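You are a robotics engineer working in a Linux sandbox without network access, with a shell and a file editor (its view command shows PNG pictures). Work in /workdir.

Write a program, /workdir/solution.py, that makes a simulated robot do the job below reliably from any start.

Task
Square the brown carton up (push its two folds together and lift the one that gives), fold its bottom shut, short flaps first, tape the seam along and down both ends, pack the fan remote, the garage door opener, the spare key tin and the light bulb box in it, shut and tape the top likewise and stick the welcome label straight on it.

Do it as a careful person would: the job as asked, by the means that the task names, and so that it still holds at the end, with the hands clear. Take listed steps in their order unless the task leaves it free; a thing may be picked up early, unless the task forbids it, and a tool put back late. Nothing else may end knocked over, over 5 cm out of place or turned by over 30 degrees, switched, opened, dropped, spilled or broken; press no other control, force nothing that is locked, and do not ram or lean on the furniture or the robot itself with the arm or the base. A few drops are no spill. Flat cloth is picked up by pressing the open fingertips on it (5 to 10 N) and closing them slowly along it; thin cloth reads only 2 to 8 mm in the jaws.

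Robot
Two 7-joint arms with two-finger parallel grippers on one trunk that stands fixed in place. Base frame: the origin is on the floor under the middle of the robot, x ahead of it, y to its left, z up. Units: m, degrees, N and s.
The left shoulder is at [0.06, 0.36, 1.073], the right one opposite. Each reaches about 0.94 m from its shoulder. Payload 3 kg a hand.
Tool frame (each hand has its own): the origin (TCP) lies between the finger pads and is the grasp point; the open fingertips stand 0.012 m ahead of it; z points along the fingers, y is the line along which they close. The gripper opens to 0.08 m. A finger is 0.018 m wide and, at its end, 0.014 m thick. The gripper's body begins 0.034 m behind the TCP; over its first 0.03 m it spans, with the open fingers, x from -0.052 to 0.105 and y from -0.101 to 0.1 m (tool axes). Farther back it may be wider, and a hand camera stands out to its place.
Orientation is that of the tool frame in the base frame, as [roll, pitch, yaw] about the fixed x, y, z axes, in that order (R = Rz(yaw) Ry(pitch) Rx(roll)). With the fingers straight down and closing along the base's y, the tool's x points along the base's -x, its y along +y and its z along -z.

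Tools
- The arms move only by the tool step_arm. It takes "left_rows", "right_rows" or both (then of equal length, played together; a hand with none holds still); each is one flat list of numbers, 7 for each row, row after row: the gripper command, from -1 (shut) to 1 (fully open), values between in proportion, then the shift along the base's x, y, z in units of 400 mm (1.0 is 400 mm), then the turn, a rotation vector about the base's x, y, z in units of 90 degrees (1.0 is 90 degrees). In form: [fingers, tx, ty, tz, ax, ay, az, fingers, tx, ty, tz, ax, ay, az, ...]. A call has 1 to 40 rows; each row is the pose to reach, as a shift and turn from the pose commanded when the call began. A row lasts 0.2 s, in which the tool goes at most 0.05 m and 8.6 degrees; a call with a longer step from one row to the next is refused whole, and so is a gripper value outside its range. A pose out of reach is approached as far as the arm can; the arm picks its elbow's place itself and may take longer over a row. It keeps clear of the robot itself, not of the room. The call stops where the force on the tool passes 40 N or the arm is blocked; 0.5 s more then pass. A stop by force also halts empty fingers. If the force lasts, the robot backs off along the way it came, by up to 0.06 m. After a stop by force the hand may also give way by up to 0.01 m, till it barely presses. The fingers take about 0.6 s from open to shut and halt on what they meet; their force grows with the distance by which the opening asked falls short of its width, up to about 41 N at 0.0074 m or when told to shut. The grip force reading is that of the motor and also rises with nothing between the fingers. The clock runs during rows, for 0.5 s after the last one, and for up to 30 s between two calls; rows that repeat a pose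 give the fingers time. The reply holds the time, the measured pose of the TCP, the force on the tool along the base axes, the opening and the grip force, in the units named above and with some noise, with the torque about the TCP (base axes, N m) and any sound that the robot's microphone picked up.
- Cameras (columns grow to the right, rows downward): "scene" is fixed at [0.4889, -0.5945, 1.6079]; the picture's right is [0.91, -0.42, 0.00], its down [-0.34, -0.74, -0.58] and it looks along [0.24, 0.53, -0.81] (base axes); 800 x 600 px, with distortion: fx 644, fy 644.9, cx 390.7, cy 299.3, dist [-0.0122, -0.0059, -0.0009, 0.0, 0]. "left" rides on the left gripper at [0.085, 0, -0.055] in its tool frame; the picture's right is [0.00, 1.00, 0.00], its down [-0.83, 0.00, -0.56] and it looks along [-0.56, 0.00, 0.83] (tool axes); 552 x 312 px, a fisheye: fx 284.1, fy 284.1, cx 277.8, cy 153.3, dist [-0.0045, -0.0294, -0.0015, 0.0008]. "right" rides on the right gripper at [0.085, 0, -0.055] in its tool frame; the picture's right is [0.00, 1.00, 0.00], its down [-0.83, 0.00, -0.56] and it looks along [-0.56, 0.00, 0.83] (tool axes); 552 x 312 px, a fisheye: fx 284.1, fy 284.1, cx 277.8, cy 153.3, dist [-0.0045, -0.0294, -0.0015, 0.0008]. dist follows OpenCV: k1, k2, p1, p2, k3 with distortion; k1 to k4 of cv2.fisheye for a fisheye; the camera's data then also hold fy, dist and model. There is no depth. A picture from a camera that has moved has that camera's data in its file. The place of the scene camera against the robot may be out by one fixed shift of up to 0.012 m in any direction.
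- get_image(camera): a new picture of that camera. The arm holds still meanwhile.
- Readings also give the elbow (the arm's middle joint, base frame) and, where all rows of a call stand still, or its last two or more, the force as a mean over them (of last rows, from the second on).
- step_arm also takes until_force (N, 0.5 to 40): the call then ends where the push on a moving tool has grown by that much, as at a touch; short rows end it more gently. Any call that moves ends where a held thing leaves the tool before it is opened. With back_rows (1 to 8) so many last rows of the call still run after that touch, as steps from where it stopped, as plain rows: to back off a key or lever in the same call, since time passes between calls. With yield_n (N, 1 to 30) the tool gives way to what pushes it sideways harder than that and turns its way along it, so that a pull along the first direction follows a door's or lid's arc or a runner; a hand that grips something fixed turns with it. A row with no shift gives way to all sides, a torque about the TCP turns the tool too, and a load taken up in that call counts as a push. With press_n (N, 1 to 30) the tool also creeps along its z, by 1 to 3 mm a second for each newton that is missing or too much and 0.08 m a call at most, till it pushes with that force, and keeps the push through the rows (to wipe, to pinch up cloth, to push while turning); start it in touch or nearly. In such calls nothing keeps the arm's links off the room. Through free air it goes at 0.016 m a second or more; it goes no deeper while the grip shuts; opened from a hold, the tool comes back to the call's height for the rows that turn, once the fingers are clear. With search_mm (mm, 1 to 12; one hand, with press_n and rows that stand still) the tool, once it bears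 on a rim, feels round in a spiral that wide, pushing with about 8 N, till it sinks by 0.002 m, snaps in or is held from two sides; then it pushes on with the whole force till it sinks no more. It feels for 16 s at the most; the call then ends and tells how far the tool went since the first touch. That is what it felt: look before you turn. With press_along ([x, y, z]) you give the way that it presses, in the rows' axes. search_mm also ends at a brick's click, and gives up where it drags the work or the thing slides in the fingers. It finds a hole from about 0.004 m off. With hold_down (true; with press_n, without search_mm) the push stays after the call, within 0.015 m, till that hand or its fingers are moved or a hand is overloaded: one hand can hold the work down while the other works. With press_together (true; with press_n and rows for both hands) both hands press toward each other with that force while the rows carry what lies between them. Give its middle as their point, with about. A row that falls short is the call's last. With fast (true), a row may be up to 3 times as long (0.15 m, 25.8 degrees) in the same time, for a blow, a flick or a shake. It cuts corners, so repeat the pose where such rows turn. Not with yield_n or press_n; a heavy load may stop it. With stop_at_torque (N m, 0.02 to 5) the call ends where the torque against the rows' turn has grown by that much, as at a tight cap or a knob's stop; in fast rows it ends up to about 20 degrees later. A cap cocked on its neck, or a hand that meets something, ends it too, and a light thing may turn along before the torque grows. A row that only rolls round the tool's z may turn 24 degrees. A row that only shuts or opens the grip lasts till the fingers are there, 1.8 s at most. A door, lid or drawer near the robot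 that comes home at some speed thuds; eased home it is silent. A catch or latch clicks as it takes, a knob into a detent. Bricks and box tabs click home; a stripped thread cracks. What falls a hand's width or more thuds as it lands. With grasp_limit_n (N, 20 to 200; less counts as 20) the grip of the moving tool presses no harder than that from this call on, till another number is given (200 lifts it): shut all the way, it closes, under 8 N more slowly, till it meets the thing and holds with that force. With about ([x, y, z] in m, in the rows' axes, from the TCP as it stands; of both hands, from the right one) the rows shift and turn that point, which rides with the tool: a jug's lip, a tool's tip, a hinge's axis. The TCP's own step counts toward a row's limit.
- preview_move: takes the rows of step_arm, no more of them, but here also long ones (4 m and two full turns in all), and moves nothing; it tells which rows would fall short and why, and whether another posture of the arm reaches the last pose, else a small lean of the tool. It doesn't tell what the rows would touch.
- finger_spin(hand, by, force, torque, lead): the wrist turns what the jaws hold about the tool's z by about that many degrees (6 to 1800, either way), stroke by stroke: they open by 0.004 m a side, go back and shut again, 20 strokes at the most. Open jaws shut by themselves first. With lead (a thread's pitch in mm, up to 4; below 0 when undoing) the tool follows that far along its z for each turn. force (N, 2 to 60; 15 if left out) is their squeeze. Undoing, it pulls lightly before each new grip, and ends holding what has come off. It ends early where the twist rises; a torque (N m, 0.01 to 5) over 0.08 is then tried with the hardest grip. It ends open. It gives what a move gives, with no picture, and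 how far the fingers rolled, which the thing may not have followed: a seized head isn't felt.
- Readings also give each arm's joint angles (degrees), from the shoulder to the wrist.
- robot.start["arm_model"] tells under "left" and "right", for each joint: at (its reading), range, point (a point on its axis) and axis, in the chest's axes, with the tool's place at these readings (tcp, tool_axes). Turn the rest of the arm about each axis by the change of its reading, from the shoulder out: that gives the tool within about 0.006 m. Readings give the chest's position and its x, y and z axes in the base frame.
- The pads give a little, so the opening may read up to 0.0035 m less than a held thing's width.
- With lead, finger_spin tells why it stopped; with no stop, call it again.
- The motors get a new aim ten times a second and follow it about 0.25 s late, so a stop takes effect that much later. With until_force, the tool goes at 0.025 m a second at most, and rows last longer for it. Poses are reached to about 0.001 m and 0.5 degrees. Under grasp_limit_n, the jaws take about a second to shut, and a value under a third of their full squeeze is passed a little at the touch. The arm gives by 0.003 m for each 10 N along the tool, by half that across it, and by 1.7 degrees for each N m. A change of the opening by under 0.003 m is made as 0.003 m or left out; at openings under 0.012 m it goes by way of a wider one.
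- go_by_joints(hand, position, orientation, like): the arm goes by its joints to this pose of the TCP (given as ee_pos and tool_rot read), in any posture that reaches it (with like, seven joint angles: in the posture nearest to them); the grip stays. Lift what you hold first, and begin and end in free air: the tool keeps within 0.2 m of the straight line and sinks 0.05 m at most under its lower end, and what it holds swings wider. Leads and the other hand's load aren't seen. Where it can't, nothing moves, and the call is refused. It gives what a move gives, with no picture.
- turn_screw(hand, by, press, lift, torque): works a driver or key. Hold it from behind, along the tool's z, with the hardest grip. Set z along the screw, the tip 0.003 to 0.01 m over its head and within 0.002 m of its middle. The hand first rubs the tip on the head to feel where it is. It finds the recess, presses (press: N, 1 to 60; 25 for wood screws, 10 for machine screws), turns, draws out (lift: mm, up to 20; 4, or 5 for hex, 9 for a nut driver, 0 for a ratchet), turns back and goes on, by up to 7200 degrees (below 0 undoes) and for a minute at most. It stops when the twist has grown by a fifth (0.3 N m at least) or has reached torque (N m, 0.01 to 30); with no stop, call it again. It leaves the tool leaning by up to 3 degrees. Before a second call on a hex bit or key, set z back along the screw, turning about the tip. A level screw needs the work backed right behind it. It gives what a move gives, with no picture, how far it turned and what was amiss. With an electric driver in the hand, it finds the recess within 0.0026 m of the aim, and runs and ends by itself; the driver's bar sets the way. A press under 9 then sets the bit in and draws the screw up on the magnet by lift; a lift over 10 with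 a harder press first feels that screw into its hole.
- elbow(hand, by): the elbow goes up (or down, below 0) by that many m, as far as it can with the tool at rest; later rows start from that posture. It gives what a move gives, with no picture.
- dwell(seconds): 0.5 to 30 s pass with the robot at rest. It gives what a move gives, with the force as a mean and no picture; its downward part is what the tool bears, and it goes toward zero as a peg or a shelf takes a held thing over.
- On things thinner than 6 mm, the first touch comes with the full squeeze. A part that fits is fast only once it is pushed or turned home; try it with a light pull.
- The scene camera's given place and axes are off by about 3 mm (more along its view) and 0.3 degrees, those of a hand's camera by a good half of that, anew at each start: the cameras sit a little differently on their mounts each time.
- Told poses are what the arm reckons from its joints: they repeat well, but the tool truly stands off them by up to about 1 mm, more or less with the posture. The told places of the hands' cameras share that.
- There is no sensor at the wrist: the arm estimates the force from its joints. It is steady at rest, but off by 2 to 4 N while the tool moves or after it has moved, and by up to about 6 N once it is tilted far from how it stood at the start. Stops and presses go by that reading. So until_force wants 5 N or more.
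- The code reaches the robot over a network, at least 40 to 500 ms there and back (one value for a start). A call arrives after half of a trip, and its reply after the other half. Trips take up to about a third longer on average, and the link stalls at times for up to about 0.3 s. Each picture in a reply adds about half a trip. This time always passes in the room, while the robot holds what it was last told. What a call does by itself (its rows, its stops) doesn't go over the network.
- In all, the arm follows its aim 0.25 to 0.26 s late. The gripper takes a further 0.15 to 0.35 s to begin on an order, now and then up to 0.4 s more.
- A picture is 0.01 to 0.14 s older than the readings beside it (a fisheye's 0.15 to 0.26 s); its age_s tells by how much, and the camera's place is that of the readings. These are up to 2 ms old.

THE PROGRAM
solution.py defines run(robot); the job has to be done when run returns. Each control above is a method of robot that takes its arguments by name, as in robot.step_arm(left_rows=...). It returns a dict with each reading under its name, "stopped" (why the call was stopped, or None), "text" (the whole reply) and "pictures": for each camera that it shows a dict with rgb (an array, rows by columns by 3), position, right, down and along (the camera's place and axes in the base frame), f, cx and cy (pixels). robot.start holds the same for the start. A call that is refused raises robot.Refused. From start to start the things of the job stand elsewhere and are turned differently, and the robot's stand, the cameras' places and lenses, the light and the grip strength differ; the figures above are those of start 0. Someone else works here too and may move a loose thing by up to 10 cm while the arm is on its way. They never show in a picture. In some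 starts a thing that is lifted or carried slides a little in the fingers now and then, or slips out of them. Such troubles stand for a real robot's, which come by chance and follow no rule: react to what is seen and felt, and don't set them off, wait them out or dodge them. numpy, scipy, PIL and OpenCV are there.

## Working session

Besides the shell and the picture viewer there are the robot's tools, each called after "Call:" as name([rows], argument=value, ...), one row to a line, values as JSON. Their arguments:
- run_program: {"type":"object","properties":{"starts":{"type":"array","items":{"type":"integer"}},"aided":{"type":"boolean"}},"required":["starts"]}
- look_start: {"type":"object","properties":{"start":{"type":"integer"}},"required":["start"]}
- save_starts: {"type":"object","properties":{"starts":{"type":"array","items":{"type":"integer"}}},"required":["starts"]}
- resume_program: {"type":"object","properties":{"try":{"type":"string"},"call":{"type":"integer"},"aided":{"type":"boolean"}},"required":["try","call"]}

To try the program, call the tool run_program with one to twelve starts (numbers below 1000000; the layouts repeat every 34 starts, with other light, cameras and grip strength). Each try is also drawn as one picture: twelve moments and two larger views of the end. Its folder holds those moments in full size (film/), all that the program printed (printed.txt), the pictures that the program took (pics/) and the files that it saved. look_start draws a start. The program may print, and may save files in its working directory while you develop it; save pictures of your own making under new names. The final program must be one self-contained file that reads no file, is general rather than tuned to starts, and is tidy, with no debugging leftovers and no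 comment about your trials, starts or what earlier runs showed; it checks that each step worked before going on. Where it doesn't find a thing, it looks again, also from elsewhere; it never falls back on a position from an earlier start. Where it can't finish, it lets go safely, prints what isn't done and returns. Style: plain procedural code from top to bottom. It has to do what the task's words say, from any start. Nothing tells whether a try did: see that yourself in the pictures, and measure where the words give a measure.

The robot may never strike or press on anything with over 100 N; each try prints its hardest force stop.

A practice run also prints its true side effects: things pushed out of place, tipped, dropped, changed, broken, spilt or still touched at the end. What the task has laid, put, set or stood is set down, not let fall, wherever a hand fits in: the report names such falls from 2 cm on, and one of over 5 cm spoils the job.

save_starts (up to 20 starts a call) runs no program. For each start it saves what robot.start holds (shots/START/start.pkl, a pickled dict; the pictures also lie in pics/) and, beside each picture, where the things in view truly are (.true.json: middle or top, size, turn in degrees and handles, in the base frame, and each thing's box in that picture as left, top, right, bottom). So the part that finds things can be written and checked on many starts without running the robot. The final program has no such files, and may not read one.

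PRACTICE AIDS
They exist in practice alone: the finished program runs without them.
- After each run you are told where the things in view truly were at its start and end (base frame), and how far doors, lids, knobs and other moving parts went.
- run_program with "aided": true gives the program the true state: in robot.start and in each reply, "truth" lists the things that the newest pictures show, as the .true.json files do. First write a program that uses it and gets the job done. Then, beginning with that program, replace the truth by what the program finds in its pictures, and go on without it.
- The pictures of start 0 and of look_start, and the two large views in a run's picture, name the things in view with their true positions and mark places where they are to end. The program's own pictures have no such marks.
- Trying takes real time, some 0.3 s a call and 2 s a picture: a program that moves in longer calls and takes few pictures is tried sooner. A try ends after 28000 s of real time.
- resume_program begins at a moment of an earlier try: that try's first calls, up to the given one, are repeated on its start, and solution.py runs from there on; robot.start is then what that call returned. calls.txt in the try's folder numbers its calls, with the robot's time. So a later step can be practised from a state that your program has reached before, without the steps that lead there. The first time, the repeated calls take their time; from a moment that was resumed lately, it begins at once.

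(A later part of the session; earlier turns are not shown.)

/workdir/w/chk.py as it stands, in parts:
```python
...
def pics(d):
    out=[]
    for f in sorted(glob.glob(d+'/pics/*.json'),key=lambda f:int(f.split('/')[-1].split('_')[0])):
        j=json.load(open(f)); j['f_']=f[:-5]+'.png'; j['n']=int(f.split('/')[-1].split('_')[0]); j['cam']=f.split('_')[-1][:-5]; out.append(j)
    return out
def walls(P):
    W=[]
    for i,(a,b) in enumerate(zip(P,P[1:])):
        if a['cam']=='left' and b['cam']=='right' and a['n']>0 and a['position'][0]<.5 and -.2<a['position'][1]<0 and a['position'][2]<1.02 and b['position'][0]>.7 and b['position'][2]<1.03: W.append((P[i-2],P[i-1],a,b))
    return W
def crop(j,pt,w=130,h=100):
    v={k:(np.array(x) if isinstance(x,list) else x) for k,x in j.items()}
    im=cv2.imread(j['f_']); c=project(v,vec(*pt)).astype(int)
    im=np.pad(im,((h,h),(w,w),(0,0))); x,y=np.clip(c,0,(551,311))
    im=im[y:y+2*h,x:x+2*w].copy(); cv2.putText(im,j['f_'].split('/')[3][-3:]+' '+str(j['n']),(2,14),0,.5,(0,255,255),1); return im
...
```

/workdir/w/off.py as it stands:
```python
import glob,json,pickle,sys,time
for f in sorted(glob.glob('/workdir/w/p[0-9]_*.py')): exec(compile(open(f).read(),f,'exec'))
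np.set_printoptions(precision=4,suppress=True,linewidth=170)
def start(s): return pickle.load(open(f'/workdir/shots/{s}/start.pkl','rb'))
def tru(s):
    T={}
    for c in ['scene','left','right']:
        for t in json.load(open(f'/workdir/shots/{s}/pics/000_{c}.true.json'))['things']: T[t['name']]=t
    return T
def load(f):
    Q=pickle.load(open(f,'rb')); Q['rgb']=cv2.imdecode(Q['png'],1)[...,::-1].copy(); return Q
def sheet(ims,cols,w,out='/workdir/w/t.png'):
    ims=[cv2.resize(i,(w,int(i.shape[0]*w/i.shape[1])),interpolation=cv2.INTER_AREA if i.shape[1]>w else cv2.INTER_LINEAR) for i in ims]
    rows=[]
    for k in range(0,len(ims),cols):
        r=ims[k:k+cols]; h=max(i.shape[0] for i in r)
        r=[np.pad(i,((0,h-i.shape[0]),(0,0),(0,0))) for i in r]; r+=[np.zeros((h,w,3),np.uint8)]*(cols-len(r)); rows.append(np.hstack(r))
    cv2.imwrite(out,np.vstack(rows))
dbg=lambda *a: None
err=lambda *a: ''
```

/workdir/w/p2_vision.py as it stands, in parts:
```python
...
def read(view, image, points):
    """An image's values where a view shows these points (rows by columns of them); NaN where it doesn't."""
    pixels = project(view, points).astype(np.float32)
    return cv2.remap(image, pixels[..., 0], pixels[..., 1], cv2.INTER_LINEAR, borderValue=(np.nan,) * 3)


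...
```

```bash
cd /workdir/runs; grep -n -i "stopped\|limit" 131_start254/calls.txt | grep -v grasp_limit | cut -c1-260 | head -20; echo; head -5 131_start258/calls.txt | cut -c1-300; grep -n -i "passed its limit" 131_start258/calls.txt | cut -c1-300; cd ../w; python - <<'E'
exec(open('chk.py').read().split("if __name__")[0])
P=pics('/workdir/runs/131_start255'); W=walls(P); ims=[]
for w in W[:2]:
    z=.922
    ims+=[crop(w[0],(.612,-.24,z)),crop(w[1],(.612,-.24,z)),crop(w[2],(.5,-.258,z-.025)),crop(w[3],(.724,-.222,z-.025))]
sheet(ims,4,390)
E
```

```text
1 3.0 s step_arm
2 4.8 s step_arm
3 5.0 s get_image
4 8.4 s step_arm
5 10.8 s step_arm
```

View /workdir/w/t.png

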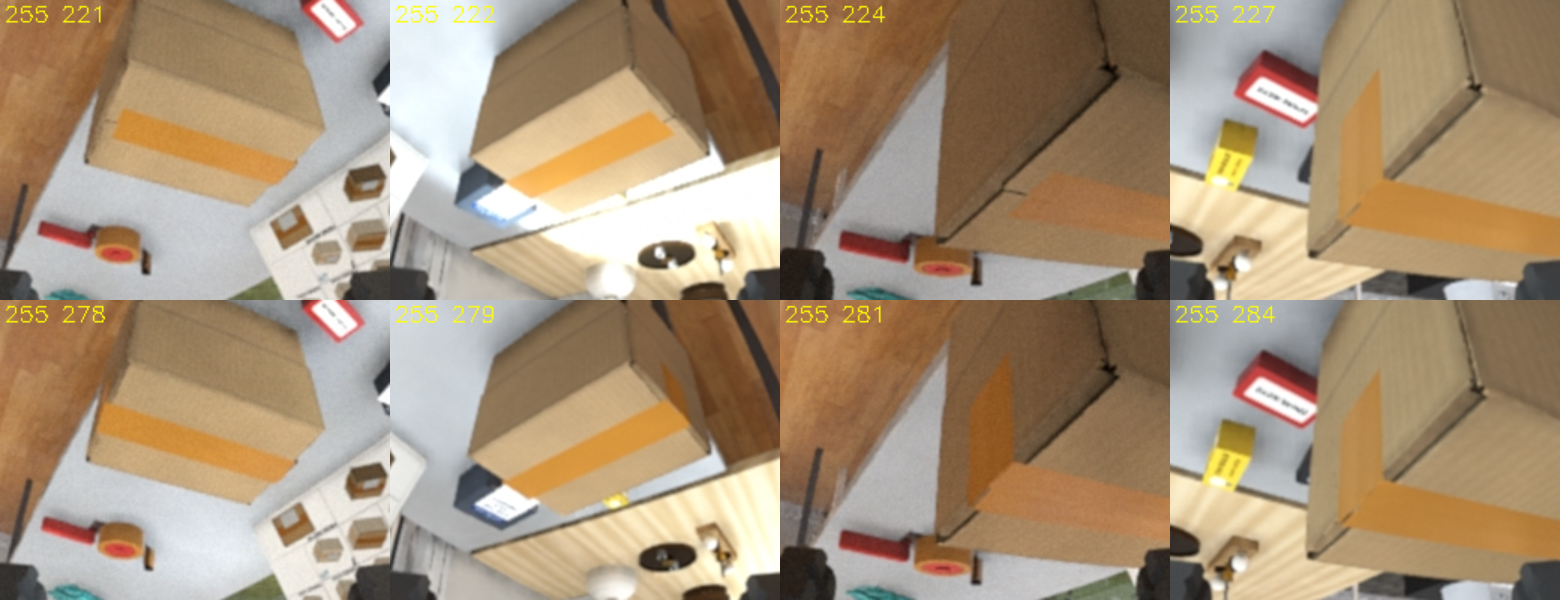

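View /workdir/runs/131_start254/film.png

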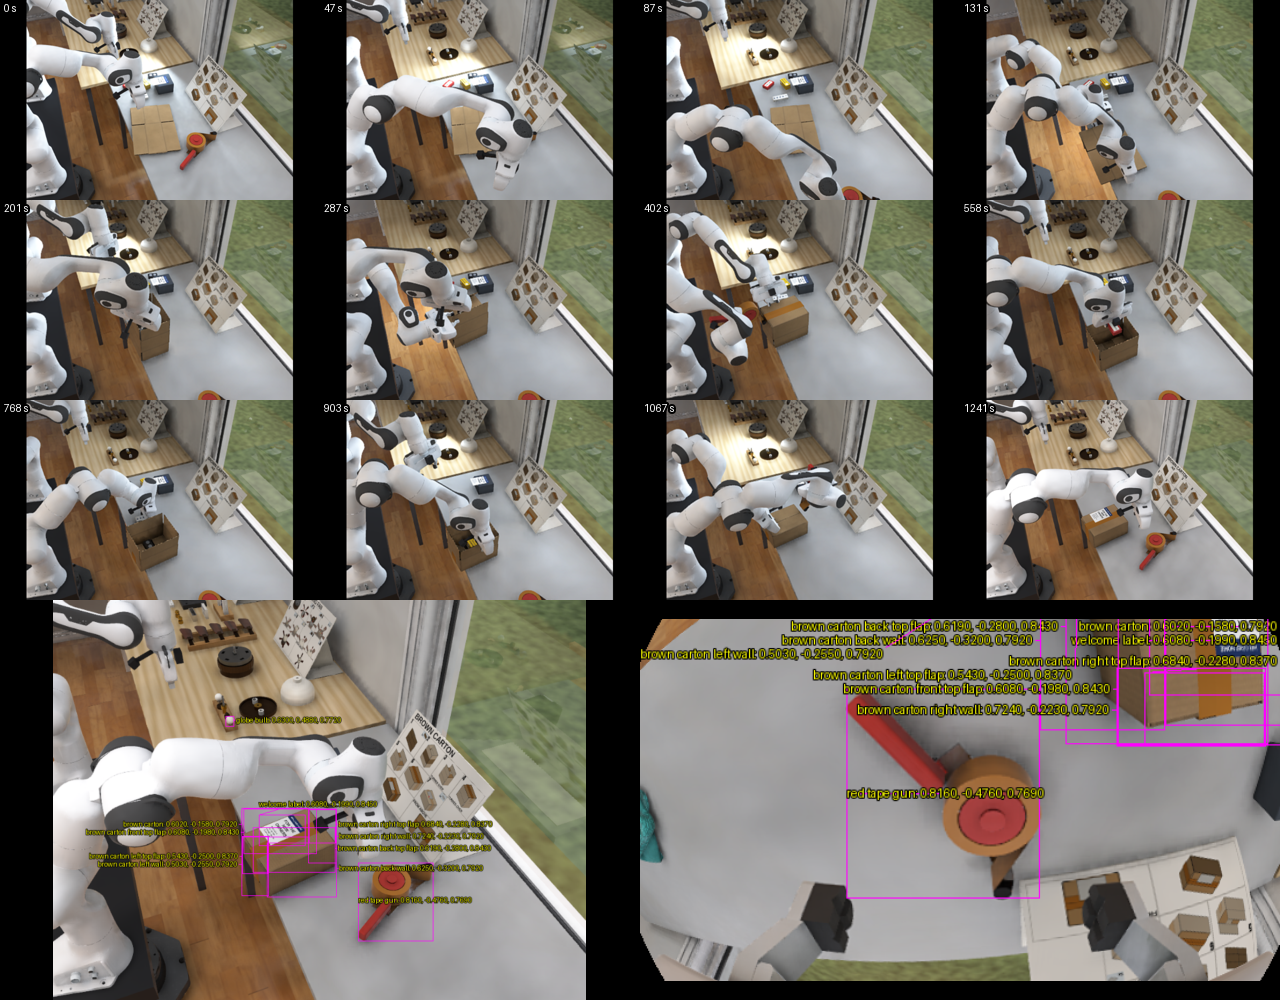

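```bash
cd /workdir; cmp solution.py runs/131_start261/solution.py && echo "same as tried"; python -m py_compile solution.py && echo compiles; grep -n "^import\|^from" solution.py; grep -n -i -E "truth|open\(|imwrite|imread|pickle|\.save|np\.load|trial|debug|start [0-9]|earlier run|TODO" solution.py; grep -n "print(" solution.py; sed -n 1,25p solution.py; tail -60 solution.py
```

```text
same as tried
compiles
2:import itertools
3:import math
4:from collections import namedtuple
5:from types import SimpleNamespace
7:import cv2
8:import numpy as np
9:from scipy.linalg import block_diag
10:from scipy.optimize import least_squares
11:from scipy.spatial.transform import Rotation
753:        print(f"Letting go, as {trouble}.")
1778:            print(f"Stopped: {trouble}. Not done: {', '.join(name for name, _ in STEPS[number:])}.")
1780:    print("The carton is packed, taped and labelled.")
"""Square, tape, pack, shut and label a carton with two arms."""
import itertools
import math
from collections import namedtuple
from types import SimpleNamespace

import cv2
import numpy as np
from scipy.linalg import block_diag
from scipy.optimize import least_squares
from scipy.spatial.transform import Rotation

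# ---------------------------------------------------------------- geometry

X, Y, UP = np.eye(3)
HANDS = ("left", "right")
TABLE = 0.74
TIP = 0.012                     # fingertips ahead of the TCP

S = SimpleNamespace()           # the robot, its last reading and what is known of the scene


class Failed(Exception):
    """A step could not be done."""

        see_face(TOP_RIM)
        centre, along = S.box
        place = locate(look_down("left", at_height(centre, TOP_RIM), 0.27), LABEL, centre, 0.1, TOP_RIM + 0.003 - LABEL_HEIGHT)
        if place:
            return need(abs(place[1] @ along) > cos(8), "the label isn't straight")
        if not box_is_at(TAPE_SPOT, SEAM_YAW):
            tried(place_box, TOP_RIM, TAPE_SPOT, SEAM_YAW)
        elif tried(take_label):
            tried(stick_label, TOP_RIM + 0.002)
    raise Failed("the label isn't on the carton")


# ---------------------------------------------------------------- the job

def survey():
    S.places, S.sizes, S.handled, S.gun_home, S.unbroken = {}, {}, (), None, False
    S.box, S.rim, S.splay = (0 * X, X), None, 0     # out of the way till it is opened
    S.mounts = {hand: np.zeros(6) for hand in HANDS}
    search(*LOOKS)
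    calibrate()
    spread = np.array([S.places[name][0] for name in (LABEL, *PILE)])
    S.far_side, S.left_side = max(0.74, spread[:, 0].max()), spread[:, 1].max() + 0.03
    S.parking = parking_place()
    S.handled = GUN, *PILE              # from here on these may have fallen over


def shut_bottom():
    attempt(stand_tube_up)
    shut_face(BOTTOM_RIM, S.parking)
    attempt(tip_on_end)
    attempt(tip_upright)
    attempt(spread_long_flaps)


def shut_top():
    """The carton is first turned the other way round, which brings its front flap to the left for the label."""
    tried(turn_box, TOP_RIM, FOLD_SPOT, 90)
    shut_face(TOP_RIM, S.gun_home)


STEPS = [("finding the things", survey),
         ("putting the tape gun aside", lambda: bring_gun(*S.parking)),
         ("squaring the carton up", open_carton),
         ("shutting and taping the bottom", shut_bottom),
         *((f"packing the {name}", lambda name=name: pack(name)) for name in PILE),
         ("shutting and taping the top", shut_top),
         ("sticking the label on", label_carton),
         ("putting the tape gun back", lambda: bring_gun(*S.gun_home))]


def run(robot):
    begin(robot)
    for number, (name, step) in enumerate(STEPS):
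        try:
            step()
        except (Failed, robot.Refused) as trouble:
            let_go()
            print(f"Stopped: {trouble}. Not done: {', '.join(name for name, _ in STEPS[number:])}.")
            return
    print("The carton is packed, taped and labelled.")
```

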